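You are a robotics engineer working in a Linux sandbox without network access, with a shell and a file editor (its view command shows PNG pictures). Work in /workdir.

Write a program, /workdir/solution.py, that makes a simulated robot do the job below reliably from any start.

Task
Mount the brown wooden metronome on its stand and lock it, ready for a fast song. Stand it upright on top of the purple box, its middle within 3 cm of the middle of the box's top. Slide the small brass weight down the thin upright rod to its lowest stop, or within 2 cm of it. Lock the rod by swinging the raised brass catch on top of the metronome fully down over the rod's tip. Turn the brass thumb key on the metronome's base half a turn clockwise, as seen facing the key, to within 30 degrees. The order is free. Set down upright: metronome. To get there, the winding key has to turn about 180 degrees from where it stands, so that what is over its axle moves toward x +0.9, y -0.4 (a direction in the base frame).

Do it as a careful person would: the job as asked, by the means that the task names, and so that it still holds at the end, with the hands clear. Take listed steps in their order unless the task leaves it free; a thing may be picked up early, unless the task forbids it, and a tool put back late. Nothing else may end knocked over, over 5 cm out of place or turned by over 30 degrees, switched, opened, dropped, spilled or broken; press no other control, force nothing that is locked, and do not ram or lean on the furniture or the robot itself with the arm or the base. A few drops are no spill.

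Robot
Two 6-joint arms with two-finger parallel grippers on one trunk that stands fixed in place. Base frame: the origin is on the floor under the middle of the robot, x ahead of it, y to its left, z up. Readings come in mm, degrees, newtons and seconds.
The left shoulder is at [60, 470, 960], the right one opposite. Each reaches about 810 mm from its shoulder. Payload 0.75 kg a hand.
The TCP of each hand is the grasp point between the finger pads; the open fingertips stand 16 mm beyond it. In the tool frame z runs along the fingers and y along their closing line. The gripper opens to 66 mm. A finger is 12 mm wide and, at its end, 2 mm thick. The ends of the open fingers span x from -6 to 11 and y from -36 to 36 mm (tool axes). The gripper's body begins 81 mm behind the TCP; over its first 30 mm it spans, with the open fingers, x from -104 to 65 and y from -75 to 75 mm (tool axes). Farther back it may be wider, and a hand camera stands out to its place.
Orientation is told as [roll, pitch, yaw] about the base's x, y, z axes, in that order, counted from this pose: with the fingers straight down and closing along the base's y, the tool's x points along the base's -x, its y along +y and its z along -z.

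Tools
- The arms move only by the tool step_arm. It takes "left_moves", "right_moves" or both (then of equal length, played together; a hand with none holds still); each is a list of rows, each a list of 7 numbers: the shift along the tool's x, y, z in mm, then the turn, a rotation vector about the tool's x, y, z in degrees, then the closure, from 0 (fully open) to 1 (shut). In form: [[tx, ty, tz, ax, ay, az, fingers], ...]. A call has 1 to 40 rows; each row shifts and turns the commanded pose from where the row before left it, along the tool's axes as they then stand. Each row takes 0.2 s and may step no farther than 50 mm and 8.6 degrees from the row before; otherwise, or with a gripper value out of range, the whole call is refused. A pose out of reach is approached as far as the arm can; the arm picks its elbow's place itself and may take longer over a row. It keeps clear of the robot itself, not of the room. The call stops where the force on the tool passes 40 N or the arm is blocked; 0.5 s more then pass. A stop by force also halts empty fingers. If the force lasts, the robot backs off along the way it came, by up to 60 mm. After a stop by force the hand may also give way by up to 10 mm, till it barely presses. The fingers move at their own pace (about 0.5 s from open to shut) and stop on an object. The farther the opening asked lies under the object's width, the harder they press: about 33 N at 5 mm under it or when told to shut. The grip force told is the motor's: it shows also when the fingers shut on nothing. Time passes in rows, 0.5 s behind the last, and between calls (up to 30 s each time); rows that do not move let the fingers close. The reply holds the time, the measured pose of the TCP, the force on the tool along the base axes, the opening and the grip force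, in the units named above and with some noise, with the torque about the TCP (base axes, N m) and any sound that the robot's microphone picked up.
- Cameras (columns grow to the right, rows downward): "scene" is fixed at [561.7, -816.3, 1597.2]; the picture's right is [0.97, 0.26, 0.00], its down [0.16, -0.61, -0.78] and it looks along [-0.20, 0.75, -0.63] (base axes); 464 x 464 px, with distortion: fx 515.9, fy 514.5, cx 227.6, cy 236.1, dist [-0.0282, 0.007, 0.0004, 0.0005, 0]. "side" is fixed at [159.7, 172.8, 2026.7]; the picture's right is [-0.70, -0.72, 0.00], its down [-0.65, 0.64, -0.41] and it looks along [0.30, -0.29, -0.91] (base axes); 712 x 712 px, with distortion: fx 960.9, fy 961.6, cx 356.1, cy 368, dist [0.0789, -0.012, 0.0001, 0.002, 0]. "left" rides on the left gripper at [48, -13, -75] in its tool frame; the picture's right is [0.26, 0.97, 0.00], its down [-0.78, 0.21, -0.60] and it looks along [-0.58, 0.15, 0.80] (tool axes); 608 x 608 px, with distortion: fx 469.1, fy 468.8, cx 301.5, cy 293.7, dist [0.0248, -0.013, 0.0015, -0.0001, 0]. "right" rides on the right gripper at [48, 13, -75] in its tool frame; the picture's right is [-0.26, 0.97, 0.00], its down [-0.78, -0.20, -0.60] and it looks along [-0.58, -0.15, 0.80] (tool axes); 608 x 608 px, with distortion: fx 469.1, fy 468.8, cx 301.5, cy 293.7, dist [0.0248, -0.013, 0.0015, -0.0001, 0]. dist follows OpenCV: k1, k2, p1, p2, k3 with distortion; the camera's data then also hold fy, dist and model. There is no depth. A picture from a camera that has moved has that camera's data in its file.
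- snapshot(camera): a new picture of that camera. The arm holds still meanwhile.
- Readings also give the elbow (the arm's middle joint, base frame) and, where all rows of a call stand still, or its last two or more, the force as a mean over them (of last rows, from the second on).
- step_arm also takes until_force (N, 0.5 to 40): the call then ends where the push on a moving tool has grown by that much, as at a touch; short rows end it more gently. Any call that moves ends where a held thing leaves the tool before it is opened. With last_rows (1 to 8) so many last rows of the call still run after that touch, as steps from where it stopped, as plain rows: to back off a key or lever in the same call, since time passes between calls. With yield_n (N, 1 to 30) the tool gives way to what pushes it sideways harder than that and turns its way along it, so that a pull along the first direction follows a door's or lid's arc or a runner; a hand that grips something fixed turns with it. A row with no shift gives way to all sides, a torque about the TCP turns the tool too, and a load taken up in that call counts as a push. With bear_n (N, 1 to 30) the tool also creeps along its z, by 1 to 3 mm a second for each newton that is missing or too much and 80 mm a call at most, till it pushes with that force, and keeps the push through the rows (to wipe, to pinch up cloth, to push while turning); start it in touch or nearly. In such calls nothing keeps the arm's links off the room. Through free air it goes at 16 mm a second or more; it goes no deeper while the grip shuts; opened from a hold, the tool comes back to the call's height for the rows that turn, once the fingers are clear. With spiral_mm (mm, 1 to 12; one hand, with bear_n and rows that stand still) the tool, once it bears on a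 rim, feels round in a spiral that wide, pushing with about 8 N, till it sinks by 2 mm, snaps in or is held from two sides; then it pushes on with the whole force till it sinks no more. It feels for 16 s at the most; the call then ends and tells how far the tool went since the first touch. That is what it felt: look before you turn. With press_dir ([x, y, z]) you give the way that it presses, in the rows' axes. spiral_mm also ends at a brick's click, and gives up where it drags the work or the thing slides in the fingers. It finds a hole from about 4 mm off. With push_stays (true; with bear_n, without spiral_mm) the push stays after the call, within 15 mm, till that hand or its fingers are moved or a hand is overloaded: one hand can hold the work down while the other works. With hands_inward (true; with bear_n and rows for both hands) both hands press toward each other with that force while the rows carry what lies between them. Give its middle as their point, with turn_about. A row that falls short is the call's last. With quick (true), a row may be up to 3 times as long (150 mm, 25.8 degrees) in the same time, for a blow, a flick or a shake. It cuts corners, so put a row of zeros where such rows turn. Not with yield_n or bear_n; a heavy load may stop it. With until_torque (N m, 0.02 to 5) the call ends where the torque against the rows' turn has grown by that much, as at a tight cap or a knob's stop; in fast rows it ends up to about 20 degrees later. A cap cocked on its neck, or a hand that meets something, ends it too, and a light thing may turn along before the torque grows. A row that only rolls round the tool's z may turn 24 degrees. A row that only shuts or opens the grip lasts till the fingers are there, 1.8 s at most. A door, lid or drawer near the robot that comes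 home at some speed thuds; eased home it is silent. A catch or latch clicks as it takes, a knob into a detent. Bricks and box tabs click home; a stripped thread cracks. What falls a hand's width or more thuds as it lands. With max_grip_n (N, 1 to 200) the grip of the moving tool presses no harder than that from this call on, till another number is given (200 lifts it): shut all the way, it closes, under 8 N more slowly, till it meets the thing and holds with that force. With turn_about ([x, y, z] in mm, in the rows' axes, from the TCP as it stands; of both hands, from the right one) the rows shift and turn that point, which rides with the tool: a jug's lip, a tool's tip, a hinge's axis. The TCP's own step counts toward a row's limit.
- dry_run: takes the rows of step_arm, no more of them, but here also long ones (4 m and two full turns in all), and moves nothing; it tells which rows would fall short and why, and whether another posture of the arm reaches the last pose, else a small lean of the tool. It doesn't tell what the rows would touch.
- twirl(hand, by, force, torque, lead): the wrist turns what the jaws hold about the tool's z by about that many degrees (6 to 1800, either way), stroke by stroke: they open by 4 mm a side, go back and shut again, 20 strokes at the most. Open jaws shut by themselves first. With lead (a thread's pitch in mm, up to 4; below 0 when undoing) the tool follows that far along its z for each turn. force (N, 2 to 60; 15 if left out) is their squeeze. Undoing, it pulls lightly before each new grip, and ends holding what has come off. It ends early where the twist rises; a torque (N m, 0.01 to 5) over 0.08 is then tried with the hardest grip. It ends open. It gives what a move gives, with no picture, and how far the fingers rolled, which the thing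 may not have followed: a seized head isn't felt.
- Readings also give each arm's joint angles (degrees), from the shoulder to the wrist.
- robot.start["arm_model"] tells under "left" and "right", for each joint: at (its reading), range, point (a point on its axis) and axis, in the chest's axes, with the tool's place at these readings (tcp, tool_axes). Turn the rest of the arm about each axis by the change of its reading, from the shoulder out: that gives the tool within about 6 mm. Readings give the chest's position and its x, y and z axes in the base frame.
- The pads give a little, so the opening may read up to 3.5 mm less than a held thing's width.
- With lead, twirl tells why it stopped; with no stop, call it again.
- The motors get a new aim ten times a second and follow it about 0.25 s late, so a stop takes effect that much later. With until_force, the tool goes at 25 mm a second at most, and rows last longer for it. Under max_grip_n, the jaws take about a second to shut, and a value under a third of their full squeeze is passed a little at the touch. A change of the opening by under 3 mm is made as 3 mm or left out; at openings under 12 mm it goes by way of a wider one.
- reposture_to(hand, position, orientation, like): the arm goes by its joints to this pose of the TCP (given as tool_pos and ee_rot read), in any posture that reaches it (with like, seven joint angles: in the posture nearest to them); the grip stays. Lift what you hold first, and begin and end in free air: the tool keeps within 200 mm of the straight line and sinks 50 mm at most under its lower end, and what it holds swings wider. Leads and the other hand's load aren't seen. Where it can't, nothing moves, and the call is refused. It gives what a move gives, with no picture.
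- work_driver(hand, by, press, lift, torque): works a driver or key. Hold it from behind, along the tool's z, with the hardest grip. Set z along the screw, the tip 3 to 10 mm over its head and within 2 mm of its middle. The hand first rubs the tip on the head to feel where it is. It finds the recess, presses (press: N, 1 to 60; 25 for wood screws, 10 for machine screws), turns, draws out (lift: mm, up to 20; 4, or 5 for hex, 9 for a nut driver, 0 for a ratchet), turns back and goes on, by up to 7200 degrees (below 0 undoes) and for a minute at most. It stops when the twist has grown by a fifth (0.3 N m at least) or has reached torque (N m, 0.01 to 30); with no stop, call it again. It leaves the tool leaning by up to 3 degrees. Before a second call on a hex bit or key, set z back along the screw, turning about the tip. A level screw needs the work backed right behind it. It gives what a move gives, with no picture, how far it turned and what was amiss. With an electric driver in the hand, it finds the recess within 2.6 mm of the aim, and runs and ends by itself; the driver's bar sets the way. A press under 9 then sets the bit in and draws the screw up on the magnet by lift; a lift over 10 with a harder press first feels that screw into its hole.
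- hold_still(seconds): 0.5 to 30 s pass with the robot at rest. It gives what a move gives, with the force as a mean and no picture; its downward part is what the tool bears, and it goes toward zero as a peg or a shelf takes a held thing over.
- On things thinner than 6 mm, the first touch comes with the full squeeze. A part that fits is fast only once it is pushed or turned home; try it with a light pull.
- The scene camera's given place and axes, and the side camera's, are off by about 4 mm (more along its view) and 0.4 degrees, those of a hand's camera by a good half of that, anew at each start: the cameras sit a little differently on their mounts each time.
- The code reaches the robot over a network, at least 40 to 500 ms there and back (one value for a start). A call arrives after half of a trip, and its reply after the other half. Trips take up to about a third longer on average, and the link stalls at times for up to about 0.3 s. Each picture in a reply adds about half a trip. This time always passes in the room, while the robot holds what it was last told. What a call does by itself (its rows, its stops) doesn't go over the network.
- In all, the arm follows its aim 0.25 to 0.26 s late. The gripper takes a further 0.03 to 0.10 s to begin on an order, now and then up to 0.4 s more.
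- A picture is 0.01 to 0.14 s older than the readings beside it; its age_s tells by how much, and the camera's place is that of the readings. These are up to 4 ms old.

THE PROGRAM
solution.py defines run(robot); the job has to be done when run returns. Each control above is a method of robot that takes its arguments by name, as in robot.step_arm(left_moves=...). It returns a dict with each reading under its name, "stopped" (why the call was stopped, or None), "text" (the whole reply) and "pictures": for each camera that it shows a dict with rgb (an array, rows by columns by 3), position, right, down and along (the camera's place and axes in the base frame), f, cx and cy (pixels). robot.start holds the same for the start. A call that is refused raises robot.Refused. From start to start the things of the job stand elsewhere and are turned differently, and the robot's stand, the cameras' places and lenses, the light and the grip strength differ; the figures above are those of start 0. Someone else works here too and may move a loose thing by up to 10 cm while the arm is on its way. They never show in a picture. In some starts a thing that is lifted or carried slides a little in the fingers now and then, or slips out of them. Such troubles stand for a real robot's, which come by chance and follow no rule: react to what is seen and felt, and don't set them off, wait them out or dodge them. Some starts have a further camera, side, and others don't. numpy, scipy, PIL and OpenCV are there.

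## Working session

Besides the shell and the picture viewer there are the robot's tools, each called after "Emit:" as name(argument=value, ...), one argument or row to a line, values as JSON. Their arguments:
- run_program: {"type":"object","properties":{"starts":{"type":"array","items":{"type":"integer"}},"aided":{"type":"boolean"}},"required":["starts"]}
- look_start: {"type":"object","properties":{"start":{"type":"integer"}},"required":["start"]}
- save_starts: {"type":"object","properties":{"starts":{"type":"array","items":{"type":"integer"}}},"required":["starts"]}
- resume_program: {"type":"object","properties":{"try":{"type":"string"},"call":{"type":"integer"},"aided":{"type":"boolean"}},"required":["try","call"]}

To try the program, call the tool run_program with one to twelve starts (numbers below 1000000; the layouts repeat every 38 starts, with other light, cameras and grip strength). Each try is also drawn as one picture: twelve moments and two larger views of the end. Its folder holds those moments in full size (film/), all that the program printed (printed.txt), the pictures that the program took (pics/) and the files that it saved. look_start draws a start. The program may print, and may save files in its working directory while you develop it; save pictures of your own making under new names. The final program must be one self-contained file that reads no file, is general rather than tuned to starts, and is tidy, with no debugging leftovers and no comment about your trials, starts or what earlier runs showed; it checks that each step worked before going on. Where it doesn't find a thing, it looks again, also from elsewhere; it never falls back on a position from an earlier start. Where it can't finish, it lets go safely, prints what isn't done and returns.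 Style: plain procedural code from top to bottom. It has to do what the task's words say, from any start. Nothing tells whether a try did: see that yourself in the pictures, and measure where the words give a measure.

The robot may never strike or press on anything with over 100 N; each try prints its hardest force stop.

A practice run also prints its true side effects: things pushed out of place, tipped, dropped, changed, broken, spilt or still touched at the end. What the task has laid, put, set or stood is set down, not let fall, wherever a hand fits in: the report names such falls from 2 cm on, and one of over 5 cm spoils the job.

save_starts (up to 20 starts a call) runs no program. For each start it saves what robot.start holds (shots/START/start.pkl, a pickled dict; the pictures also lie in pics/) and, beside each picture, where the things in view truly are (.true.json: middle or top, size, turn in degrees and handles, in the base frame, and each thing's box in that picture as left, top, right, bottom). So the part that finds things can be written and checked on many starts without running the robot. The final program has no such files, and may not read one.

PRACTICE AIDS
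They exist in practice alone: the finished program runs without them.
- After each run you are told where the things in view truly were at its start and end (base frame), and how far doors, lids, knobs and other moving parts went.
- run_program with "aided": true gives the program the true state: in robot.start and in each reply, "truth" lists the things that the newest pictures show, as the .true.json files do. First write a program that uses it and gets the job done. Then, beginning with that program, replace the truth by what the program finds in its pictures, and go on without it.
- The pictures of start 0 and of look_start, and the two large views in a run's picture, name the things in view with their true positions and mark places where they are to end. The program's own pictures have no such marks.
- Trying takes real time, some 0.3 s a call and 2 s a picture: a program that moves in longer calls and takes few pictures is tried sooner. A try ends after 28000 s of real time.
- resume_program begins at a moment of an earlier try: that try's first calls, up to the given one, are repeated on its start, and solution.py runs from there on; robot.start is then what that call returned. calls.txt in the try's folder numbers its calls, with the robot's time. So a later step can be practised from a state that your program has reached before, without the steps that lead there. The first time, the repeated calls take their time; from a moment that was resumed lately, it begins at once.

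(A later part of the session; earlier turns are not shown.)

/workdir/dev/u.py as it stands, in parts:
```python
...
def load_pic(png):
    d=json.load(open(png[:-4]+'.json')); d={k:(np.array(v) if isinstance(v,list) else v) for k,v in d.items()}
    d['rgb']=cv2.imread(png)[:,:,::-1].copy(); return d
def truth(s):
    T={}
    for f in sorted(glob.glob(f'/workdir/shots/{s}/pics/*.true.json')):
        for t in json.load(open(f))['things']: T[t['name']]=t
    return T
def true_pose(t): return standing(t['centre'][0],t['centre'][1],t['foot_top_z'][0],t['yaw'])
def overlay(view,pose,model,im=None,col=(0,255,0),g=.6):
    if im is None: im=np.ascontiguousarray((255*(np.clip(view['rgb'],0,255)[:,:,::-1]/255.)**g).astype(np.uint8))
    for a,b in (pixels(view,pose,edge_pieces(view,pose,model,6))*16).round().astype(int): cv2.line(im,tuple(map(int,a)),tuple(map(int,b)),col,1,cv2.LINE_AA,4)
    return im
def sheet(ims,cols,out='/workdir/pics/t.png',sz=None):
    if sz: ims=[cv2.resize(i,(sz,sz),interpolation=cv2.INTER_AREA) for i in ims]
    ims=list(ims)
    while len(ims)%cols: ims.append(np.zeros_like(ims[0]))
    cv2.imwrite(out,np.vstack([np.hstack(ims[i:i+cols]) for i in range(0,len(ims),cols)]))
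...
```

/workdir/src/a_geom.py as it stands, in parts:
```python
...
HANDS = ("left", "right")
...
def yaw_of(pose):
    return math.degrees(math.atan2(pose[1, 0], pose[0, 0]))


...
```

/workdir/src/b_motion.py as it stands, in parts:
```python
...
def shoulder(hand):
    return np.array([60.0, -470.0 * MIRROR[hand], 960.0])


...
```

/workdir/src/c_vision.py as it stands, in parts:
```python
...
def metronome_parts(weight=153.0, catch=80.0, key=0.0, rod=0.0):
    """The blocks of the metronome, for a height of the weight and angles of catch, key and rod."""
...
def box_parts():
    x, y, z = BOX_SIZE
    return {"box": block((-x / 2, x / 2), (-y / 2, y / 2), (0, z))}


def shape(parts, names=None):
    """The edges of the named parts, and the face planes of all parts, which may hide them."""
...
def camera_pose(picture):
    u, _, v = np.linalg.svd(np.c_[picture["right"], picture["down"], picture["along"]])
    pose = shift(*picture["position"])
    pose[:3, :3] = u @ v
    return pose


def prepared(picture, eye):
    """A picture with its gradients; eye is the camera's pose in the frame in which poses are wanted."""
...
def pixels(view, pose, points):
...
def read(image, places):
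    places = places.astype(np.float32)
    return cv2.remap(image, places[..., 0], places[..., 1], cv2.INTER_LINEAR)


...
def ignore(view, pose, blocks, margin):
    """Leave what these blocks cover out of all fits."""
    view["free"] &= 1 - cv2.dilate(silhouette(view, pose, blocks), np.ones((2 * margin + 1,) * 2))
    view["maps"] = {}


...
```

```bash
cd /workdir && cat src/e_steps.py src/f_run.py
```

```text
# ---------------------------------------------------------------- finding the things

WORK_AREA = [(x, y) for x in (330, 550) for y in (-220, 0, 220)]
BOX_AREA = [(x, y) for x in (420, 660) for y in (-280, -60, 160, 380)]
CASE_PARTS = "base", "tower", "scale", "key", "catch"


def new_job(robot):
    job = {"robot": robot, "mean": np.zeros(len(FIRST_SPREAD)), "spread": FIRST_SPREAD.copy(), "arms": {},
           "parts": {"weight": 153.0, "catch": 80.0, "key": 0.0}, "key goal": None, "inspected": False, "failures": [],
           "cameras": [name for name in robot.start["pictures"] if name not in HANDS]}
    for hand in HANDS:
        picture, pose = robot.start["pictures"][hand], read_pose(hand, robot.start)
        arm = {"robot": robot, "hand": hand, "aim": pose, "aim_known": False, "closure": 0.0, "sag": 0.0,
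               "side": np.zeros(6), "trail": np.zeros((2, 6)), "offsets": job["mean"][SLOTS[hand]],
               "told mount": inv(pose) @ camera_pose(picture)}
        take_reading(arm, robot.start)
        arm["home"], arm["camera"] = arm["read"].copy(), fit_mount(picture, arm["told mount"])
        job["arms"][hand] = arm
    return job


def fixed_views(job):
    """New pictures from the fixed cameras, with the arms left out."""
    views = []
    for name in job["cameras"]:
        picture = job["robot"].snapshot(camera=name)["pictures"][name]
        views.append(prepared(picture, camera_pose(picture)))
        for arm in job["arms"].values():
            ignore_arm(views[-1], arm)
    return views


def find_box(views, metronome, places, slop=0.2):
    """The box's likeliest pose, leaving out what the metronome covers."""
    views = [dict(view, free=view["free"].copy(), maps={}) for view in views]
    for view in views if metronome is not None else ():
        ignore(view, metronome, metronome_parts().values(), 3)
    return search_table(views, shape(box_parts()), purple, TABLE_Z, places, range(0, 180, 15), 150, slop)


def find_both(job, views, slop):
    """The likeliest poses of the metronome, on the table or on the box, and of the box."""
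    model, yaws = shape(metronome_parts(**job["parts"]), CASE_PARTS), range(0, 360, 15)
    box = find_box(views, None, BOX_AREA, slop)
    metronome = search_table(views, model, wooden, TABLE_Z, WORK_AREA + BOX_AREA, yaws, 150, slop)
    raised = search_table(views, model, wooden, TABLE_Z + BOX_SIZE[2], [box["pose"][:2, 3]], yaws, 70, slop)
    if raised["score"] > metronome["score"] - 0.05 and level_distance(raised["pose"], box["pose"]) < 90:
        metronome = raised
    return {"metronome": metronome, "box": find_box(views, metronome["pose"], BOX_AREA, slop)}


def survey(job):
    """Find both things with the fixed cameras; failing that, move the arms and look from the hands as well."""
    missing = {"metronome", "box"}
    for azimuth in (None, 25, 65):
        for hand, arm in job["arms"].items() if azimuth else ():
            pose = shift(290, -270 * MIRROR[hand], 1290) @ aimed(azimuth * MIRROR[hand], 70)
            travel(arm, ease(hand, [pose])[1], [])
        for source in ("fixed",) + HANDS * bool(azimuth):
            views = fixed_views(job) if source == "fixed" else [hand_view(job["arms"][source])]
            for name, found in find_both(job, views, 0.2 if source == "fixed" else 2).items():
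                if name in missing and found["score"] > 0.55:
                    missing.remove(name)
                    believe_cameras(job, name, found["pose"])
                    doubt(job, name, *((0, 0) if source == "fixed" else (30, 5)))
            if not missing:
                return True
    print("Not found:", ", ".join(sorted(missing)))
    return False


def box_stayed(job, metronome):
    """Look for the box again, and tell whether it still is where it was believed to be."""
    before = place_of(job, "box")
    found = find_box(fixed_views(job), metronome, [before[:2, 3]])
    if found["score"] > 0.5:
        believe_cameras(job, "box", found["pose"])
    return level_distance(before, place_of(job, "box")) < 15


# ---------------------------------------------------------------- steps

def surroundings(job, hand):
    return obstacles_for(hand, place_of(job, "metronome"), place_of(job, "box"))


def park(job, hand):
    arm = job["arms"][hand]
    return abs(joints_of(arm) - arm["home"]).max() < 8 or travel(arm, arm["home"], surroundings(job, hand))


def look(job, arm, *names):
    """The metronome's pose in a new picture from the hand; None unless the named parts can be read too."""
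    view, parts = hand_view(arm), job["parts"]
    met = sight(job, arm, view, "metronome", shape(metronome_parts(**parts)))
    for name in names if met is not None else ():
        value = gauge(view, met, parts, name)
        if value is None:
            return None
        parts[name] += wrap(value - parts[name], 180) if name == "key" else value - parts[name]
    return met


def approach(job, step, far=(), near=()):
    """Look from the step's far place, then from its near one until two looks agree; returns the metronome's pose."""
    arm, way = job["arms"][step["hand"]], step["way"]
    if not all(park(job, hand) for hand in HANDS if hand != step["hand"]):
        return None
    if not travel(arm, step["joints"], surroundings(job, step["hand"])):
        return None
    met = look(job, arm, *far)
    stops = way[:2]
    for _ in range(3):
        if met is None or not glide(arm, [met @ pose for pose in stops], 15):
            return None
        expected = inv(pose_of(arm)) @ place_of(job, "metronome")
        met, stops = look(job, arm, *near), way[1:2]
        if met is not None and agree(expected, inv(pose_of(arm)) @ met):
            return met
    return None


def agree(a, b):
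    middle = shift(0, 0, 150)
    change = step_between(a @ middle, b @ middle)
    return norm(change[:3]) < 6 and norm(change[3:]) < 3


def withdraw(job, arm, stops):
    """Draw the hand back through these poses and open it."""
    doubt(job, "metronome", 3, 2)
    return glide(arm, stops, 10, free=False) and set_gap(arm, 66)


def catch_is_down(job):
    return job["parts"]["catch"] < 10


def weight_is_down(job):
    return job["parts"]["weight"] < WEIGHT_LOWEST + 9


def key_is_turned(job):
    return job["key goal"] is not None and job["parts"]["key"] > job["key goal"] - 16


def is_mounted(job):
    metronome = place_of(job, "metronome")
    return is_raised(metronome) and level_distance(metronome, place_of(job, "box")) < 18


def close_catch(job, step):
    arm, way = job["arms"][step["hand"]], step["way"]
    met = approach(job, step, near=["catch"])
    if met is None:
        return False
    if not catch_is_down(job):
        if set_gap(arm, 5) and glide(arm, [met @ way[2]]) and settle(arm, met @ way[3]):
            press(arm, [met @ pose for pose in way[4:]], 4)
        above = shift(0, 0, (met @ way[2] - pose_of(arm))[2, 3] - 25) @ pose_of(arm)
        if not withdraw(job, arm, [above, met @ shift(0, 0, -25) @ way[2], met @ way[1]]):
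            return False
        job["parts"]["catch"] = 20.0
        met = look(job, arm, "catch")
    return met is not None and glide(arm, [met @ way[0]], 15) and catch_is_down(job)


def lower_weight(job, step):
    """Push the weight down unless it is there already; this also inspects the catch."""
    arm, way = job["arms"][step["hand"]], step["way"]
    met = approach(job, step, far=["weight"], near=["catch"])
    if met is None:
        return False
    if weight_is_down(job) or not catch_is_down(job):
        job["inspected"] = True
        return glide(arm, [met @ way[0]], 15)
    if set_gap(arm, 12) and settle(arm, met @ way[2]) and glide(arm, [met @ way[3]], 6):
        press(arm, [met @ way[4]], 6)
    above = shift(0, 0, 12) @ pose_of(arm)
    if not withdraw(job, arm, [above, met @ shift(0, -50, 12) @ inv(met) @ above, met @ way[0]]):
        return False
    job["inspected"] = look(job, arm, "weight", "catch") is not None
    return job["inspected"] and weight_is_down(job)


def turn_key(job, step):
    arm, parts = job["arms"][step["hand"]], job["parts"]
    met = approach(job, step, near=["key"])
    if met is None:
        return False
    if job["key goal"] is None:
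        job["key goal"] = parts["key"] + 180
    start = angle = parts["key"]
    job["inspected"] = False
    if set_gap(arm, 22) and settle(arm, met @ key_pose(-100, start)) and press(arm, [met @ key_pose(-71, start)], 6) \
            and set_gap(arm, 0) and 2 < arm["gap"] < 9:
        joints, roll = joints_of(arm), np.eye(6)[5] * MIRROR[step["hand"]]
        follow(arm, [joints + a * roll for a in np.linspace(0, job["key goal"] - start, 29)[1:]], False, 2)
        angle = start + (joints_of(arm) - joints) @ roll
    parts["key"] = angle
    if not set_gap(arm, 22) or not withdraw(job, arm, [met @ key_pose(-165, angle)]):
        return False
    return look(job, arm, "key") is not None and key_is_turned(job)


def holds(arm):
    return arm["gap"] > 25


def set_down(arm, pose):
    """Lower the held metronome to the tool pose at which it should stand, and tell whether something bears it."""
    press(arm, [shift(0, 0, -12 - arm["sag"]) @ pose], 5)
    borne = (pose_of(arm) - pose)[2, 3] > -10
    return holds(arm) and borne and press(arm, [shift(0, 0, -arm["sag"] - 1) @ pose_of(arm)], 6)


def convey(job, arm, start, goal):
    """Carry the gripped metronome to its goal, or back if the box is no longer there; returns where it stands."""
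    held = inv(start) @ pose_of(arm)
    way = [pose @ held for pose in carry_way(start, goal, place_of(job, "box"))]
    if not settle(arm, way[0], 5, 8):
        return start if holds(arm) and set_down(arm, start @ held) else None
    if glide(arm, way[1:], 16, 5) and (not is_raised(goal) or box_stayed(job, pose_of(arm) @ inv(held))) \
            and settle(arm, way[-1], 5) and set_down(arm, goal @ held):
        return goal
    if not holds(arm):
        return None
    gone = min(range(len(way)), key=lambda i: norm(step_between(way[i], pose_of(arm))))
    height = pose_of(arm)[2, 3]
    back = [shift(0, 0, max(0, height - pose[2, 3])) @ pose for pose in way[gone::-1]]
    return start if glide(arm, back, 16, 5) and set_down(arm, start @ held) else None


def carry(job, step):
    arm, way, goal = job["arms"][step["hand"]], step["way"], step["goal"]
    met = approach(job, step)
    if met is None:
        return False
    if not box_stayed(job, met):
        return glide(arm, [met @ way[0]], 15)
    if is_raised(goal):
        goal = standing(*place_of(job, "box")[:2, 3], goal[2, 3], yaw_of(goal))
    job["inspected"], place = False, met
    if settle(arm, met @ way[2]) and press(arm, [met @ way[3]], 8) and set_gap(arm, 0) and 40 < arm["gap"] < 60:
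        trail, arm["sag"] = arm["trail"].copy(), 7.0
        place = convey(job, arm, met, goal)
        arm["trail"], arm["sag"] = trail, 0.0
    if place is None:
        print("The metronome slipped from the hand.")
        place = pose_of(arm) @ inv(way[3])
        believe(job, "metronome", place, 30, 10)
        withdraw(job, arm, [place @ shift(0, 0, 180 - pose[2, 3] + way[3][2, 3] - 180) @ pose for pose in way[2::-1]])
        return False
    believe(job, "metronome", place, 5, 3)
    if not set_gap(arm, 66) or not withdraw(job, arm, [place @ pose for pose in way[2::-1]]):
        return False
    met = look(job, arm)
    if met is None:
        return False
    box_stayed(job, met)
    return place is goal and (is_mounted(job) or not is_raised(goal))


STEPS = {"catch": close_catch, "carry": carry, "weight": lower_weight, "key": turn_key}


# ---------------------------------------------------------------- the job

def left_to_do(job):
    done = {"catch": catch_is_down(job), "carry": is_mounted(job), "weight": weight_is_down(job) and job["inspected"],
            "key": key_is_turned(job)}
    return [kind for kind in done if not done[kind]]


def run(robot):
    job = new_job(robot)
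    found = survey(job)
    for _ in range(24):
        if not found or not left_to_do(job):
            break
        key_turn = job["parts"]["key"], job["key goal"] or job["parts"]["key"] + 180
        steps = plan(place_of(job, "metronome"), place_of(job, "box"), left_to_do(job), key_turn, job["failures"])
        if not steps:
            print("Neither arm can reach what is left to do.")
            break
        if not STEPS[steps[0]["kind"]](job, steps[0]):
            print("The", steps[0]["kind"], "step did not work; looking again.")
            job["failures"].append(steps[0]["name"])
            for hand in HANDS:
                park(job, hand)
            found = survey(job)
    for hand in HANDS:
        park(job, hand)
    print("Not done: " + ", ".join(left_to_do(job)) if left_to_do(job) else "Done.")
```

```bash
cd /workdir && cat dev/dbg.py dev/u.py dev/lg.sh dev/e6.py dev/t17.py dev/t13.py
```

```text
# ---- development helpers
import pickle, traceback
LOG = open("log.txt", "w")
np.set_printoptions(suppress=True, linewidth=200)
def log(*a):
    print(*a, file=LOG, flush=True)
LAST = {}
def spy(robot):
    step, snap, repo = robot.step_arm, robot.snapshot, robot.reposture_to
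    def note(r):
        for t in r.get("truth") or []:
            LAST[t["name"]] = t
        LAST["n"] = LAST.get("n", 0) + 1
    def step_arm(**k):
        r = step(**k); note(r)
        h = "left" if "left_moves" in k else "right"
        extra = " ".join(l for l in r["text"].split("\n") if any(w in l for w in ("sound", "click", "thud", "heard")))[:80]
        log(f"  #{LAST['n']} t={r['time']} {h[0]} {len(k[h + '_moves'])}r f={np.round(r[h + '_ft_force']).astype(int)} gap={r[h + '_finger_gap']} z={r[h + '_tool_pos'][2]:.0f} q={np.delete(np.round(r[h + '_joint angles']).astype(int), 2)}", state(), ("STOP " + r["stopped"][:90]) if r["stopped"] else "", extra)
        return r
    def snapshot(**k):
        r = snap(**k); note(r)
        log(f"  #{LAST['n']} snap {k['camera']}")
        return r
    def reposture_to(**k):
        r = repo(**k); note(r)
        return r
    note(robot.start); LAST["n"] = 0
    robot.step_arm, robot.snapshot, robot.reposture_to = step_arm, snapshot, reposture_to
def state():
    m = LAST.get("metronome")
    if not m: return ""
    return f"| M {np.array(m['centre'], int)} y{m['yaw']:.0f} t{m['tilt']} B {np.array(LAST['pedal box']['centre'][:2], int)} " + " ".join(f"{n[0]}={LAST[k]['now']}" for n, k in (("w", "metronome weight"), ("c", "metronome catch"), ("k", "winding key"), ("p", "metronome pendulum")) if k in LAST)
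def tru(name):
    t = LAST[name]
    return standing(t["centre"][0], t["centre"][1], t["foot_top_z"][0], t["yaw"])
def save_overlay(view, pose, model):
    im = np.ascontiguousarray((255 * (np.clip(view["rgb"], 0, 255)[:, :, ::-1] / 255.) ** .6).astype(np.uint8))
    if pose is not None:
        for a, b in (pixels(view, pose, edge_pieces(view, pose, model, 6)) * 16).round().astype(int):
            cv2.line(im, tuple(map(int, a)), tuple(map(int, b)), (0, 255, 0), 1, cv2.LINE_AA, 4)
    cv2.imwrite(f"fit_{LAST.get('n', 0):03d}.jpg", im)
SIGHTS, BOXES = [], []
_sight, _gauge, _plan, _find_box, _find_both, _set_down, _run = sight, gauge, plan, find_box, find_both, set_down, run
def sight(job, arm, view, name, model):
    before = inv(pose_of(arm)) @ place_of(job, name)
    rec = dict(n=LAST.get("n"), hand=arm["hand"], name=name, gap=arm["gap"], parts=dict(job["parts"]), read=arm["read"].copy(), mean=job["mean"].copy(), spread=job["spread"].copy(), mount=arm["camera"]["mount"], truth=dict(LAST), gauged=[])
    pose = _sight(job, arm, view, name, model)
    rec.update(pose=pose, eye=view["eye"]); SIGHTS.append(rec); pickle.dump(SIGHTS, open("sights.pkl", "wb"))
    fit = view["fit"]
    save_overlay(view, pose if pose is not None else fit["pose"], model)
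    o = shift(0, 0, 150)
    log(f"sight #{LAST['n']} {fit['share']:.2f}/{fit['length']:.0f}{' moved' * fit['moved']}", *(["FAILED"] if pose is None else ["change", step_between(before @ o, inv(pose_of(arm)) @ pose @ o).round(1), "off", arm["offsets"].round(1), "at", job["mean"][SLOTS[name]].round(0)]))
    return pose
def gauge(view, pose, st, name):
    v = _gauge(view, pose, st, name)
    SIGHTS[-1]["gauged"].append(name); pickle.dump(SIGHTS, open("sights.pkl", "wb"))
    t = LAST.get({"weight": "metronome weight", "catch": "metronome catch", "key": "winding key"}[name])
    log("gauge", name, v, "true", t and t["now"] + 108 * (name == "weight"), np.round(view.get("gauge", (0, 0))[1:], 2))
    return v
def describe(st):
    return f"{st['kind']}:{st['hand'][0]}{st['name'][2]}@{st['name'][3]:.0f}" + (f"->{'box' if is_raised(st['goal']) else 'tab'}{st['goal'][:2,3].round()}{yaw_of(st['goal']):.0f}" if "goal" in st else "") + f"({st['score']:.1f})"
def plan(*a):
    steps = _plan(*a)
    log("PLAN", steps and " ".join(map(describe, steps)), state())
    return steps
def find_box(views, metronome, places, slop=0.2):
    f = _find_box(views, metronome, places, slop)
    if len(places) == 1:
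        BOXES.append(dict(n=LAST["n"], metronome=metronome, place=places[0], free=[np.packbits(v["free"]) for v in views], truth=dict(LAST), found=f)); pickle.dump(BOXES, open("boxes.pkl", "wb"))
        log(f"box #{LAST['n']} {f['score']:.2f}", f["pose"][:2, 3].round(), "true", LAST.get("pedal box", {}).get("centre"))
    return f
def find_both(job, views, slop):
    f = _find_both(job, views, slop)
    log("SURVEY", slop, *(f"{n} {v['score']:.2f} {v['pose'][:3, 3].round()} {yaw_of(v['pose']):.0f}" for n, v in f.items()), state())
    return f
def set_down(arm, pose):
    ok = _set_down(arm, pose)
    log("set_down", ok, "dz", round((pose_of(arm) - pose)[2, 3], 1))
    return ok
def run(robot):
    spy(robot)
    try:
        _run(robot)
    except Exception:
        log(traceback.format_exc()); raise
    log("END", state())
import sys, pickle, json, glob, time, os
for f in sorted(glob.glob('/workdir/src/[a-f]_*.py')): exec(compile(open(f).read(),f,'exec'))
def load_pic(png):
    d=json.load(open(png[:-4]+'.json')); d={k:(np.array(v) if isinstance(v,list) else v) for k,v in d.items()}
    d['rgb']=cv2.imread(png)[:,:,::-1].copy(); return d
def truth(s):
    T={}
    for f in sorted(glob.glob(f'/workdir/shots/{s}/pics/*.true.json')):
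        for t in json.load(open(f))['things']: T[t['name']]=t
    return T
def true_pose(t): return standing(t['centre'][0],t['centre'][1],t['foot_top_z'][0],t['yaw'])
def overlay(view,pose,model,im=None,col=(0,255,0),g=.6):
    if im is None: im=np.ascontiguousarray((255*(np.clip(view['rgb'],0,255)[:,:,::-1]/255.)**g).astype(np.uint8))
    for a,b in (pixels(view,pose,edge_pieces(view,pose,model,6))*16).round().astype(int): cv2.line(im,tuple(map(int,a)),tuple(map(int,b)),col,1,cv2.LINE_AA,4)
    return im
def sheet(ims,cols,out='/workdir/pics/t.png',sz=None):
    if sz: ims=[cv2.resize(i,(sz,sz),interpolation=cv2.INTER_AREA) for i in ims]
    ims=list(ims)
    while len(ims)%cols: ims.append(np.zeros_like(ims[0]))
    cv2.imwrite(out,np.vstack([np.hstack(ims[i:i+cols]) for i in range(0,len(ims),cols)]))
def load_sights(pattern):
    out=[]
    for d in sorted(glob.glob('/workdir/runs/'+pattern)):
        if not os.path.exists(d+'/sights.pkl'): continue
        snaps=[int(l.split()[0][1:]) for l in open(d+'/log.txt') if ' snap ' in l]
        files=sorted(f for f in glob.glob(d+'/pics/*.png') if not os.path.basename(f).startswith('000'))
        for r in pickle.load(open(d+'/sights.pkl','rb')):
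            r['file']=files[snaps.index(r['n'])]; r['run']=os.path.basename(d); T=r['truth']
            r['true']=dict(weight=108+T['metronome weight']['now'],catch=T['metronome catch']['now'],key=T['winding key']['now'],rod=T['metronome pendulum']['now']) if 'metronome weight' in T and 'metronome catch' in T and 'winding key' in T else None
            out.append(r)
    return out
def view_of(r):
    v=prepared(load_pic(r['file']),r['eye']); ignore(v,r['eye']@inv(r['mount']),on_both_fingers(FINGER_HULL,r['gap']),3); return v
#!/bin/bash
# lg.sh run start from to : compact log
sed -n "${3:-1},${4:-999}p" /workdir/runs/$1_start$2/log.txt | grep -v " snap " | sed -e 's/ w=.*c=/ c=/; s/ k=-\?0.0//; s/\[ */[/g; s/  */ /g; s/\.\]/]/g; s/\. / /g; s/ off \[[^]]*\]//; s/STOP stopped in row \([0-9]*\)[^:]*: the \([a-z]*\).*/STOP\1 \2/; s/ t=[0-9.]*//' | cut -c1-${W:-150}
import pickle
def run(robot):
    r = robot.start; hand = "right" if r["right_finger_gap"] < 60 else "left"
    arm = {"robot": robot, "hand": hand, "aim": read_pose(hand, r), "aim_known": False, "closure": 1.0, "load": 5.0, "side": np.zeros(6), "trail": np.zeros((2, 6)), "offsets": np.zeros(6)}
    take_reading(arm, r); pin_aim(arm); out = open("exp.txt", "w"); data = []
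    np.set_printoptions(suppress=True, linewidth=200, precision=1)
    P = pose_of(arm); P[2, 3] = 1066; back = shoulder(hand) - P[:3, 3]; back[2] = 0; far = norm(back); back /= far
    for d, z in ((far, 100), (700, 100), (600, 100), (740, 100), (740, 140), (740, 100), (520, 120), (660, 95), (730, 95), (650, 130), (450, 100), (550, 100)):
        goal = shift(*(back * (far - d) + (0, 0, z))) @ P
        path = joint_path(hand, between(pose_of(arm), goal, 14, 4), joints_of(arm), -2)
        if path is None: print("unreachable", d, z, file=out); continue
        ok = follow(arm, path, False); miss = path[-1] - joints_of(arm)
        data.append((hand, path[-1], arm["side"].copy(), miss, ok)); pickle.dump(data, open("d.pkl", "wb"))
        print(round(d), z, ok, "q", path[-1].round(), "side", arm["side"], "miss", miss, "dz", round((pose_of(arm) - goal)[2, 3]), "F", round(norm(arm["reading"][hand + "_ft_force"])), arm["gap"], file=out, flush=True)
import re,glob,sys,numpy as np
R=[]
for f in sorted(glob.glob('/workdir/runs/'+sys.argv[1]+'/log.txt')):
    prev={}; out=[]
    for l in open(f):
        m=re.match(r'\s+#(\d+) t=\S+ (\w) (\d+)r f=\[(.*?)\] gap=(\S+) z=(\S+) q=\[(.*?)\]',l)
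        if not m: continue
        q=np.array(m[7].split(),int); F=np.linalg.norm(np.array(m[4].split(),int)); h=m[2]; load=40<float(m[5])<60; stop='STOP' in l and 'force' in l
        p=prev.get(h)
        if p is not None:
            R.append((q[2],load,np.sign(q[2]-p[0][2]),F,stop))
            if stop and not p[1]: out.append(f"{h}{'L' if load else 'u'}{p[0][2]}>{q[2]}")
        prev[h]=(q,stop)
    if out: print(f.split('/')[-2],' '.join(out))
R=np.array(R,float)
for load in (0,1):
  for sg in (-1,0,1):
    print('load',load,'dir',sg,' '.join(f"{a}:{R[k,3].max():.0f}({k.sum()})" for a in range(40,100,5) for k in [(R[:,0]>=a)&(R[:,0]<a+5)&(R[:,1]==load)&(R[:,2]==sg)&(R[:,4]==0)] if k.any()))
exec(open('u.py').read())
def d(st):
    return f"{st['kind']}:{st['hand'][0]}{st['name'][2]}@{st['name'][3]:.0f}"+(f"->{'box' if st['goal'][2,3]>900 else 'tab'}{yaw_of(st['goal']):.0f}" if 'goal' in st else '')+f"({st['score']:.1f})"
for s in range(int(sys.argv[1]),38,2):
    T=truth(s); met=true_pose(T['metronome']); box=true_pose(T['pedal box']); t=time.time()
    P0=plan(met,box,['catch','carry','weight','key'],(0,180),[])
    P=plan(met,box,['carry','weight','key'],(0,180),[])
    print(f"{s:2d} {yaw_of(met):4.0f}",d(P0[0]) if P0 else None,'|',' '.join(map(d,P)) if P else None,round(time.time()-t,1),flush=True)
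```

```bash
cd /workdir/dev && cat > t18.py <<'EOF'
exec(open('u.py').read())
for s in range(38):
    T=truth(s); met=true_pose(T['metronome']); box=true_pose(T['pedal box'])
    dl=[round(norm(box[:2,3]-shoulder(h)[:2])) for h in HANDS]; ml=[round(norm(met[:2,3]-shoulder(h)[:2])) for h in HANDS]
    print(s,'M',met[:2,3].round(),round(yaw_of(met)),ml,'B',box[:2,3].round(),round(yaw_of(box)),dl, 'side' if os.path.exists(f'/workdir/shots/{s}/pics/000_side.png') else '')
EOF
python t18.py; (python t13.py 0 > /tmp/a0 & python t13.py 1 > /tmp/a1; wait); sort -n /tmp/a0 /tmp/a1; nproc
```

```text
0 M [ 545. -210.] -22 [835, 550] B [467. 118.] 158 [538, 715] side
1 M [ 473. -122.] 128 [722, 540] B [532. 164.] 23 [563, 790] side
2 M [459.   6.] -99 [612, 621] B [625. -15.] 19 [745, 725] side
3 M [ 491. -171.] 120 [772, 525] B [452. -13.] -88 [622, 602] side
4 M [ 396. -116.] -30 [675, 488] B [571.  78.] -102 [644, 749] side
5 M [ 382. -125.] -108 [677, 472] B [609. -24.] -67 [739, 707] side
6 M [ 524. -205.] 81 [819, 534] B [544.  77.] 13 [623, 730] side
7 M [ 362. -154.] 134 [693, 437] B [568.  75.] -27 [643, 745] side
8 M [416.   1.] 65 [589, 590] B [565.  62.] 167 [649, 734] side
9 M [ 362. -190.] -138 [726, 412] B [527. 121.] 40 [583, 753] side
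10 M [436.  34.] 144 [576, 629] B [573. 137.] 4 [612, 795] side
11 M [ 439. -131.] -145 [711, 508] B [545.  57.] -41 [637, 716] side
12 M [ 511. -174.] -108 [786, 539] B [630. 183.] 5 [638, 867] side
13 M [423.   4.] 25 [591, 597] B [552. 290.] 22 [524, 905] side
14 M [ 557. -126.] 42 [776, 604] B [485. 183.] 140 [513, 779] side
15 M [ 481. -130.] -94 [733, 541] B [447. 119.] 126 [522, 705] side
16 M [495. -17.] -6 [653, 628] B [584. 316.] 117 [546, 945] side
17 M [ 307. -113.] 14 [633, 434] B [440.  76.] -103 [547, 665] side
18 M [ 415. -115.] 145 [684, 502] B [586.  73.] -48 [659, 756] side
19 M [402. -68.] 57 [638, 528] B [703. 112.] -66 [736, 867] side
20 M [474.  13.] 156 [617, 636] B [614. 194.] -91 [619, 865] side
21 M [ 381. -130.] -123 [680, 468] B [556.  92.] 114 [624, 750] side
22 M [340. -68.] 92 [607, 490] B [619. 123.] -157 [658, 815] side
23 M [336. -21.] 81 [563, 527] B [556.  63.] -7 [642, 728] side
24 M [445. -59.] 109 [654, 563] B [507. 227.] -176 [509, 828] side
25 M [409. -66.] -42 [640, 534] B [612.  41.] -12 [699, 752] side
26 M [471. -83.] -9 [689, 565] B [482.  84.] 7 [572, 696] side
27 M [541.  50.] -39 [639, 708] B [497. 204.] 91 [512, 803] side
28 M [373.  37.] -137 [534, 596] B [677.  83.] 167 [728, 829] side
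29 M [ 515. -126.] -178 [750, 570] B [502. 219.] 61 [508, 819] side
30 M [388. -33.] -67 [600, 546] B [548. 168.] -131 [574, 803] side
31 M [505. -20.] 25 [662, 633] B [550. 382.] -178 [498, 983] side
32 M [ 504. -230.] 120 [829, 505] B [572.  20.] 106 [682, 709] side
33 M [353. -22.] 96 [573, 535] B [502. -12.] 93 [654, 636] side
34 M [ 384. -115.] -116 [669, 481] B [431.  95.] 43 [528, 676] side
35 M [464. -33.] 81 [645, 595] B [616.  11.] 150 [721, 735] side
36 M [433. -51.] 37 [641, 561] B [649. 123.] 97 [684, 836] side
37 M [ 372. -130.] 164 [676, 461] B [587. -52.] 138 [742, 673] side
 0  -22 catch:r30@0(0.9) | carry:r0@0->box-22(0.9) weight:r20@0(0.9) key:r0@0(1.0) 2.7
 1  128 catch:r40@-180(0.8) | carry:l0@90->box-157(0.6) weight:l30@0(1.0) key:l0@0(1.0) 2.4
 2  -99 catch:r30@45(0.8) | carry:l0@0->box-114(0.5) weight:l10@0(0.7) key:l0@0(1.0) 2.0
 3  120 catch:r40@-180(0.8) | carry:r30@-180->box180(0.5) weight:l30@0(1.0) key:l0@0(1.0) 1.9
 4  -30 catch:r40@0(1.0) | carry:l0@-90->box-30(0.6) weight:r10@0(0.8) key:r0@0(1.0) 3.0
 5 -108 catch:r40@0(1.0) | carry:r10@0->box-63(0.7) weight:r20@0(0.8) key:r0@0(1.0) 2.4
 6   81 catch:r40@-135(0.8) | carry:r40@-90->tab6(0.7) carry:r0@0->box-24(0.7) weight:r10@0(0.9) key:r0@0(1.0) 2.4
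 7  134 catch:r40@135(0.8) | carry:r50@-180->tab-166(0.9) carry:l30@0->box-136(1.0) weight:l30@0(1.0) key:l0@0(1.0) 3.2
 8   65 catch:r40@-90(0.8) | carry:l30@-180->tab-10(1.0) carry:l30@-90->box-25(0.7) weight:r10@0(0.9) key:r0@0(1.0) 2.1
 9 -138 catch:r40@45(0.8) | carry:l0@0->box-153(0.9) weight:l30@0(1.0) key:l0@0(1.0) 3.1
10  144 catch:l30@45(0.8) | carry:l20@90->box-171(0.7) weight:l20@0(0.9) key:l0@0(0.6) 2.1
11 -145 catch:r40@45(0.8) | carry:r40@90->tab-130(0.7) carry:l0@0->box-130(0.9) weight:l37@0(1.0) key:l0@0(1.0) 2.0
12 -108 catch:r30@0(1.0) | carry:r30@90->tab-123(0.7) carry:l0@0->box-123(0.9) weight:l37@0(1.0) key:l0@0(1.0) 2.9
13   25 catch:r30@-45(0.8) | carry:r0@0->tab-80(0.8) carry:l30@0->box-80(1.0) weight:l30@0(1.0) key:l0@0(0.9) 3.6
14   42 catch:r20@-135(0.7) | carry:r0@-90->tab102(0.5) carry:l20@90->box-153(0.4) weight:l30@0(1.0) key:l0@0(0.9) 2.8
15  -94 catch:r30@0(0.9) | carry:r10@0->box-49(0.9) weight:r20@0(0.9) key:r0@0(1.0) 2.5
16   -6 catch:r30@-45(0.6) | carry:r0@0->tab-81(0.8) carry:l20@0->box-81(0.9) weight:l30@0(1.0) key:l0@0(1.0) 3.6
17   14 catch:r40@0(1.0) | carry:r20@0->box-16(0.9) weight:r30@0(1.0) key:r0@0(1.0) 2.9
18  145 catch:r40@-180(0.8) | carry:r40@-180->tab-170(0.9) carry:l20@0->box-155(0.9) weight:l20@0(0.9) key:l0@0(1.0) 2.7
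19   57 catch:r30@-45(0.8) | carry:l30@-180->tab72(1.0) carry:r30@-180->tab177(1.0) carry:l0@0->box-138(0.6) weight:l10@0(0.8) key:l0@0(1.0) 3.6
20  156 catch:l30@45(0.8) | carry:l10@90->box-159(0.6) weight:l20@0(0.9) key:l0@0(0.9) 2.3
21 -123 catch:r40@45(0.8) | carry:l20@0->box-108(0.9) weight:l30@0(1.0) key:l0@0(1.0) 2.7
22   92 catch:r40@-135(0.8) | carry:r40@-180->tab167(0.9) carry:l20@0->box-148(0.9) weight:l30@0(1.0) key:l0@0(1.0) 4.8
23   81 catch:l40@135(0.8) | carry:l0@90->box-174(0.6) weight:l10@0(0.9) key:l0@0(0.9) 3.4
24  109 catch:r40@-135(0.8) | carry:l30@90->box-146(0.7) weight:l30@0(1.0) key:l0@0(0.8) 3.2
25  -42 catch:r40@0(1.0) | carry:l0@-90->box-57(0.6) weight:r10@0(0.4) key:r0@0(1.0) 2.4
26   -9 catch:r30@0(0.9) | carry:r0@0->box-9(0.9) weight:r10@0(0.9) key:r0@0(1.0) 1.7
27  -39 catch:l0@-90(0.4) | carry:l0@-90->box-54(0.6) weight:l20@0(0.8) key:r0@0(0.7) 1.5
28 -137 catch:l40@0(1.0) | carry:l10@0->box-107(0.5) weight:l10@0(0.9) key:l0@0(1.0) 4.0
29 -178 catch:r40@135(0.8) | carry:r10@-180->tab-178(0.9) carry:l20@0->box-148(0.9) weight:l30@0(1.0) key:l0@0(0.9) 3.3
30  -67 catch:r40@0(1.0) | carry:l10@-90->box-82(0.7) weight:l30@0(1.0) key:l0@0(0.8) 3.4
31   25 catch:r20@-45(0.8) | carry:l30@-180->tab85(1.0) carry:l30@90->box-125(0.6) weight:l30@0(1.0) key:l0@0(0.4) 3.4
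32  120 catch:r40@-180(0.8) | carry:r40@-180->tab180(0.9) carry:r0@90->box-150(0.6) weight:l20@0(0.9) key:l0@0(1.0) 2.2
33   96 catch:r40@-135(0.8) | carry:r30@-180->tab171(1.0) carry:l30@0->box-144(1.0) weight:l30@0(1.0) key:l0@0(1.0) 1.9
34 -116 catch:r40@45(0.8) | carry:l20@0->box-116(0.9) weight:l30@0(1.0) key:l0@0(1.0) 2.6
35   81 catch:r40@-135(0.8) | carry:r30@-90->tab6(0.7) carry:r0@0->box-39(0.5) weight:r20@0(0.6) key:r0@0(1.0) 1.4
36   37 catch:r30@-45(0.8) | carry:l40@-180->tab22(0.9) carry:r40@0->tab-98(0.9) carry:l10@0->box-98(0.9) weight:l20@0(0.9) key:l0@0(1.0) 3.0
37  164 catch:r40@135(0.8) | carry:r30@90->box-151(0.5) weight:l10@0(0.8) key:l0@0(1.0) 2.1
2
```

```bash
cd /workdir && ls runs | tail -30; cat runs/010*/exp.txt runs/011*/exp.txt 2>/dev/null | cut -c1-200; ls runs/009* | head
```

```text
003_start0
004_start13
004_start20
004_start26
004_start4
005_start4
006_start15
006_start26
006_start4
006_start7
007_start0
008_start0
008_start1
008_start12
008_start27
008_start3
008_start33
008_start7
008_start8
009_start8
010_start8
011_start12
722 100 True q [  42.   37.   50. -103.  -20.  102.] side [ 0.   0.2 -1.  -1.  -1.   1. ] miss [ 0.  -0.   0.3 -0.4 -0.1  0.1] dz 2 F 13 44.8
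700 100 False q [ 42.  32.  60. -92. -19.  90.] side [0. 0. 0. 0. 0. 0.] miss [-0.  -4.6  6.   4.4  0.4 -5. ] dz -10 F 5 44.6
600 100 False q [ 40.  11.  92. -64. -23.  60.] side [0. 0. 0. 0. 0. 0.] miss [ -1.2 -24.1  33.7  25.8  -3.3 -28.2] dz -26 F 3 44.6
740 100 True q [  42.   44.   39. -116.  -21.  116.] side [ 1.  1. -1. -1. -1.  1.] miss [ 0.1  1.7  0.6 -0.4 -0.1 -0.2] dz 28 F 25 43.6
740 140 True q [  42.   50.   20. -138.  -29.  141.] side [ 1.  1. -1. -1. -1.  1.] miss [ 0.   2.7 -1.5 -1.7 -0.9  1.4] dz 27 F 22 43.6
740 100 False q [  42.   44.   39. -116.  -21.  116.] side [0. 0. 0. 0. 0. 0.] miss [  0.1  -3.5   8.8  10.9   3.2 -11.9] dz 10 F 3 42.3
520 120 False q [ 39.  -4. 108. -65. -25.  61.] side [0. 0. 0. 0. 0. 0.] miss [ -3.1 -50.9  73.   53.6  -2.9 -57.9] dz -26 F 25 42.3
660 95 False q [ 41.  23.  76. -74. -21.  71.] side [0. 0. 0. 0. 0. 0.] miss [ -0.5 -22.6  35.5  32.4  -0.7 -34.5] dz -14 F 11 42.3
730 95 False q [  42.   40.   47. -106.  -20.  105.] side [0. 0. 0. 0. 0. 0.] miss [ 0.2 -4.3  5.1 -2.6  0.   2.5] dz -9 F 2 42.1
650 130 False q [ 41.  20.  73. -88. -20.  86.] side [0. 0. 0. 0. 0. 0.] miss [ -0.5 -22.8  29.2   9.8  -0.1 -10.8] dz -40 F 3 42.1
450 100 False q [ 36. -16. 124. -60. -29.  55.] side [0. 0. 0. 0. 0. 0.] miss [ -5.  -56.7  73.9  27.1  -8.9 -31.1] dz -18 F 8 42.1
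550 100 False q [ 39.   2. 104. -59. -25.  55.] side [0. 0. 0. 0. 0. 0.] miss [ -2.  -35.5  48.5  19.9  -5.1 -22.8] dz -20 F 9 42.1
695 100 False q [ 48.  30.  63.  85. -19. -80.] side [0. 0. 0. 0. 0. 0.] miss [-0.  -3.5  2.5 -2.1  0.4  1.6] dz -24 F 6 37.2
700 100 True q [ 48.  31.  61.  88. -19. -82.] side [-0.2  1.   1.   1.   1.  -1. ] miss [ 0.2 -1.9  0.8 -0.2 -0.3  0.2] dz -17 F 31 33.8
600 100 False q [ 50.  11.  93.  60. -23. -53.] side [0. 0. 0. 0. 0. 0.] miss [  1.4 -21.9  29.5 -23.   -4.7  23.7] dz -31 F 7 33.8
740 100 True q [  48.   43.   40.  114.  -20. -110.] side [-1.  1. -1.  1. -1. -1.] miss [ 0.3  1.4  1.4 -1.1  0.1  0.8] dz 29 F 26 33.6
740 140 True q [  48.   48.   24.  136.  -27. -135.] side [ 1.  1. -1.  1. -1. -1.] miss [ 0.1  0.5  2.7 -1.9  0.7  2. ] dz 25 F 23 33.6
740 100 False q [  48.   43.   40.  114.  -20. -110.] side [0. 0. 0. 0. 0. 0.] miss [  0.2  -5.3  14.6 -19.    4.8  19. ] dz 25 F 26 33.1
520 120 False q [ 51.  -4. 108.  62. -24. -54.] side [0. 0. 0. 0. 0. 0.] miss [  3.3 -53.8  77.2 -61.4  -2.6  62.9] dz -37 F 12 32.4
660 95 False q [ 49.  23.  76.  70. -20. -63.] side [0. 0. 0. 0. 0. 0.] miss [  0.8 -27.   37.9 -39.1  -0.7  36.6] dz -58 F 4 32.4
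730 95 False q [ 48.  40.  48. 103. -19. -99.] side [0. 0. 0. 0. 0. 0.] miss [ 0.  -8.8  8.6 -3.5  0.4 -0.6] dz -44 F 23 32.2
650 130 False q [ 49.  20.  74.  84. -19. -78.] side [0. 0. 0. 0. 0. 0.] miss [  1.  -27.9  33.1 -14.8  -0.4  11.5] dz -76 F 3 31.9
450 100 False q [ 53. -16. 124.  57. -28. -48.] side [0. 0. 0. 0. 0. 0.] miss [  5.5 -62.2  79.2 -30.6  -9.5  29.5] dz -48 F 10 31.7
550 100 False q [ 51.   2. 105.  56. -25. -48.] side [0. 0. 0. 0. 0. 0.] miss [  2.6 -42.2  54.8 -22.9  -6.2  20. ] dz -54 F 6 31.2
calls.txt
exp.txt
film
film.png
printed.txt
solution.py
```

```bash
cd /workdir/dev && cat > t19.py <<'EOF'
exec(open('u.py').read())
def load_boxes(pattern):
    out=[]
    for d in sorted(glob.glob('/workdir/runs/'+pattern)):
        if not os.path.exists(d+'/boxes.pkl'): continue
        snaps=[int(l.split()[0][1:]) for l in open(d+'/log.txt') if ' snap ' in l]
        files=sorted(f for f in glob.glob(d+'/pics/*.png') if not os.path.basename(f).startswith('000'))
        for r in pickle.load(open(d+'/boxes.pkl','rb')):
            k=len(r['free']); i=snaps.index(r['n']); r['files']=files[i-k+1:i+1]; r['run']=os.path.basename(d); r['dir']=d
            out.append(r)
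    return out
def views_of(r):
    vs=[]
    for f,fr in zip(r['files'],r['free']):
        p=load_pic(f); v=prepared(p,camera_pose(p)); v['free']=np.unpackbits(fr)[:v['free'].size].reshape(v['free'].shape); vs.append(v)
    return vs
if __name__=='__main__' and len(sys.argv)>1:
    R=load_boxes(sys.argv[1]); ims=[]
    for r in R:
        t=true_pose(r['truth']['pedal box']); e=(r['found']['pose']-t)[:2,3]
        if norm(e)>10:
            print(r['run'],r['n'],round(r['found']['score'],2),e.round(),r['metronome'][:3,3].round(),np.round(r['truth']['metronome']['centre']))
            if len(ims)<16:
              for v in views_of(r):
                ignore(v,r['metronome'],metronome_parts().values(),3)
                im=overlay(v,r['found']['pose'],shape(box_parts())); im[v['free']==0]=im[v['free']==0]*0.6
                c=pixels(v,t,(0,0,50)).round().astype(int); w=90 if im.shape[0]<500 else 130
                im=cv2.copyMakeBorder(im,w,w,w,w,0)[c[1]:c[1]+2*w,c[0]:c[0]+2*w]; ims.append(im)
    print(len(R)); sheet(ims,4,sz=300)
EOF
python t19.py '008*' | tail -30; grep -h "^END" ../runs/008*/log.txt; for s in 0 1 3 7 8 12 27 33; do grep -o "B \[[^]]*\]" ../runs/008_start$s/log.txt | uniq | head -3 | tr '\n' ' '; echo; done
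```

```text
008_start0 443 0.68 [-13.   2.] [479. 111. 982.] [ 479.  117. 1095.]
008_start3 30 0.75 [ -1. -16.] [ 487. -171.  879.] [ 491. -171.  993.]
008_start3 46 0.74 [ -0. -16.] [ 483. -171.  880.] [ 483. -170.  993.]
008_start3 55 0.74 [ -1. -16.] [ 481. -171.  880.] [ 483. -170.  993.]
008_start3 74 0.75 [ -0. -16.] [ 479. -174.  880.] [ 482. -174.  993.]
008_start3 83 0.71 [ -1. -15.] [ 481. -177.  879.] [ 482. -174.  993.]
008_start3 101 0.73 [ -0. -16.] [ 479. -177.  880.] [ 481. -176.  993.]
008_start3 110 0.74 [ -1. -16.] [ 480. -178.  879.] [ 481. -176.  993.]
008_start3 124 0.76 [ -0. -16.] [ 486. -213.  880.] [ 488. -212.  993.]
008_start3 130 0.75 [ -0. -16.] [ 487. -213.  880.] [ 488. -212.  993.]
008_start3 146 0.76 [ -0. -17.] [ 485. -213.  880.] [ 490. -211.  993.]
008_start3 155 0.75 [ -0. -17.] [ 490. -212.  881.] [ 490. -211.  993.]
008_start3 173 0.76 [  0. -17.] [ 484. -213.  880.] [ 490. -209.  993.]
008_start3 182 0.75 [ -0. -17.] [ 490. -211.  880.] [ 490. -209.  993.]
008_start3 199 0.75 [ -0. -16.] [ 491. -213.  880.] [ 493. -212.  993.]
008_start3 208 0.71 [ -0. -17.] [ 492. -214.  880.] [ 493. -212.  993.]
008_start3 227 0.75 [ -0. -17.] [ 494. -214.  880.] [ 496. -212.  993.]
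008_start3 236 0.72 [ -0. -16.] [ 494. -214.  880.] [ 496. -212.  993.]
008_start3 254 0.74 [ -0. -17.] [ 495. -215.  880.] [ 498. -214.  993.]
008_start3 263 0.77 [ -1. -17.] [ 496. -217.  880.] [ 498. -214.  993.]
008_start3 281 0.75 [ -0. -17.] [ 496. -217.  880.] [ 500. -215.  993.]
008_start3 290 0.73 [ -0. -17.] [ 498. -217.  880.] [ 500. -215.  993.]
008_start3 306 0.75 [ -1. -16.] [ 501. -216.  881.] [ 500. -215.  993.]
008_start3 315 0.75 [ -0. -17.] [ 498. -217.  880.] [ 500. -215.  993.]
008_start3 323 0.79 [  0. -18.] [451. -35. 960.] [ 455.  -31. 1072.]
008_start3 342 0.63 [  1. -16.] [454. -35. 945.] [ 456.  -32. 1057.]
008_start33 30 0.82 [-4. 13.] [358. -19. 880.] [353. -22. 993.]
008_start33 44 0.8 [-3. 13.] [324. -24. 881.] [319. -31. 993.]
008_start33 59 0.64 [-2. 11.] [508.  -7. 958.] [ 503.  -15. 1068.]
121
END | M [621 181 920] y-109 t105 B [466 119] w=20.9 c=80.0 k=-0.0 p=9.5
END | M [ 540  158 1057] y-159 t0 B [532 164] w=-0.0 c=-0.0 k=179.3 p=0.4
END | M [ 969 -465   45] y19 t103 B [630 183] w=4.0 c=80.0 k=-0.0 p=-0.7
END | M [ 488  210 1057] y-55 t0 B [497 204] w=-0.0 c=-0.0 k=181.2 p=0.4
END | M [ 459  -35 1057] y179 t0 B [452 -13] w=-0.0 c=-0.0 k=178.2 p=0.4
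END | M [ 503  -15 1057] y-159 t0 B [502 -12] w=-0.0 c=-0.0 k=179.6 p=0.4
END | M [ 578   69 1057] y-151 t0 B [568  75] w=-0.0 c=-0.0 k=178.1 p=0.4
END | M [279  61 920] y144 t105 B [565  62] w=35.7 c=0.7 k=0.0 p=-0.4
B [467 118] B [466 119] 
B [532 164] 
B [452 -13] 
B [568  75] 
B [565  62] 
B [630 183] 
B [497 204] 
B [502 -12] 
```

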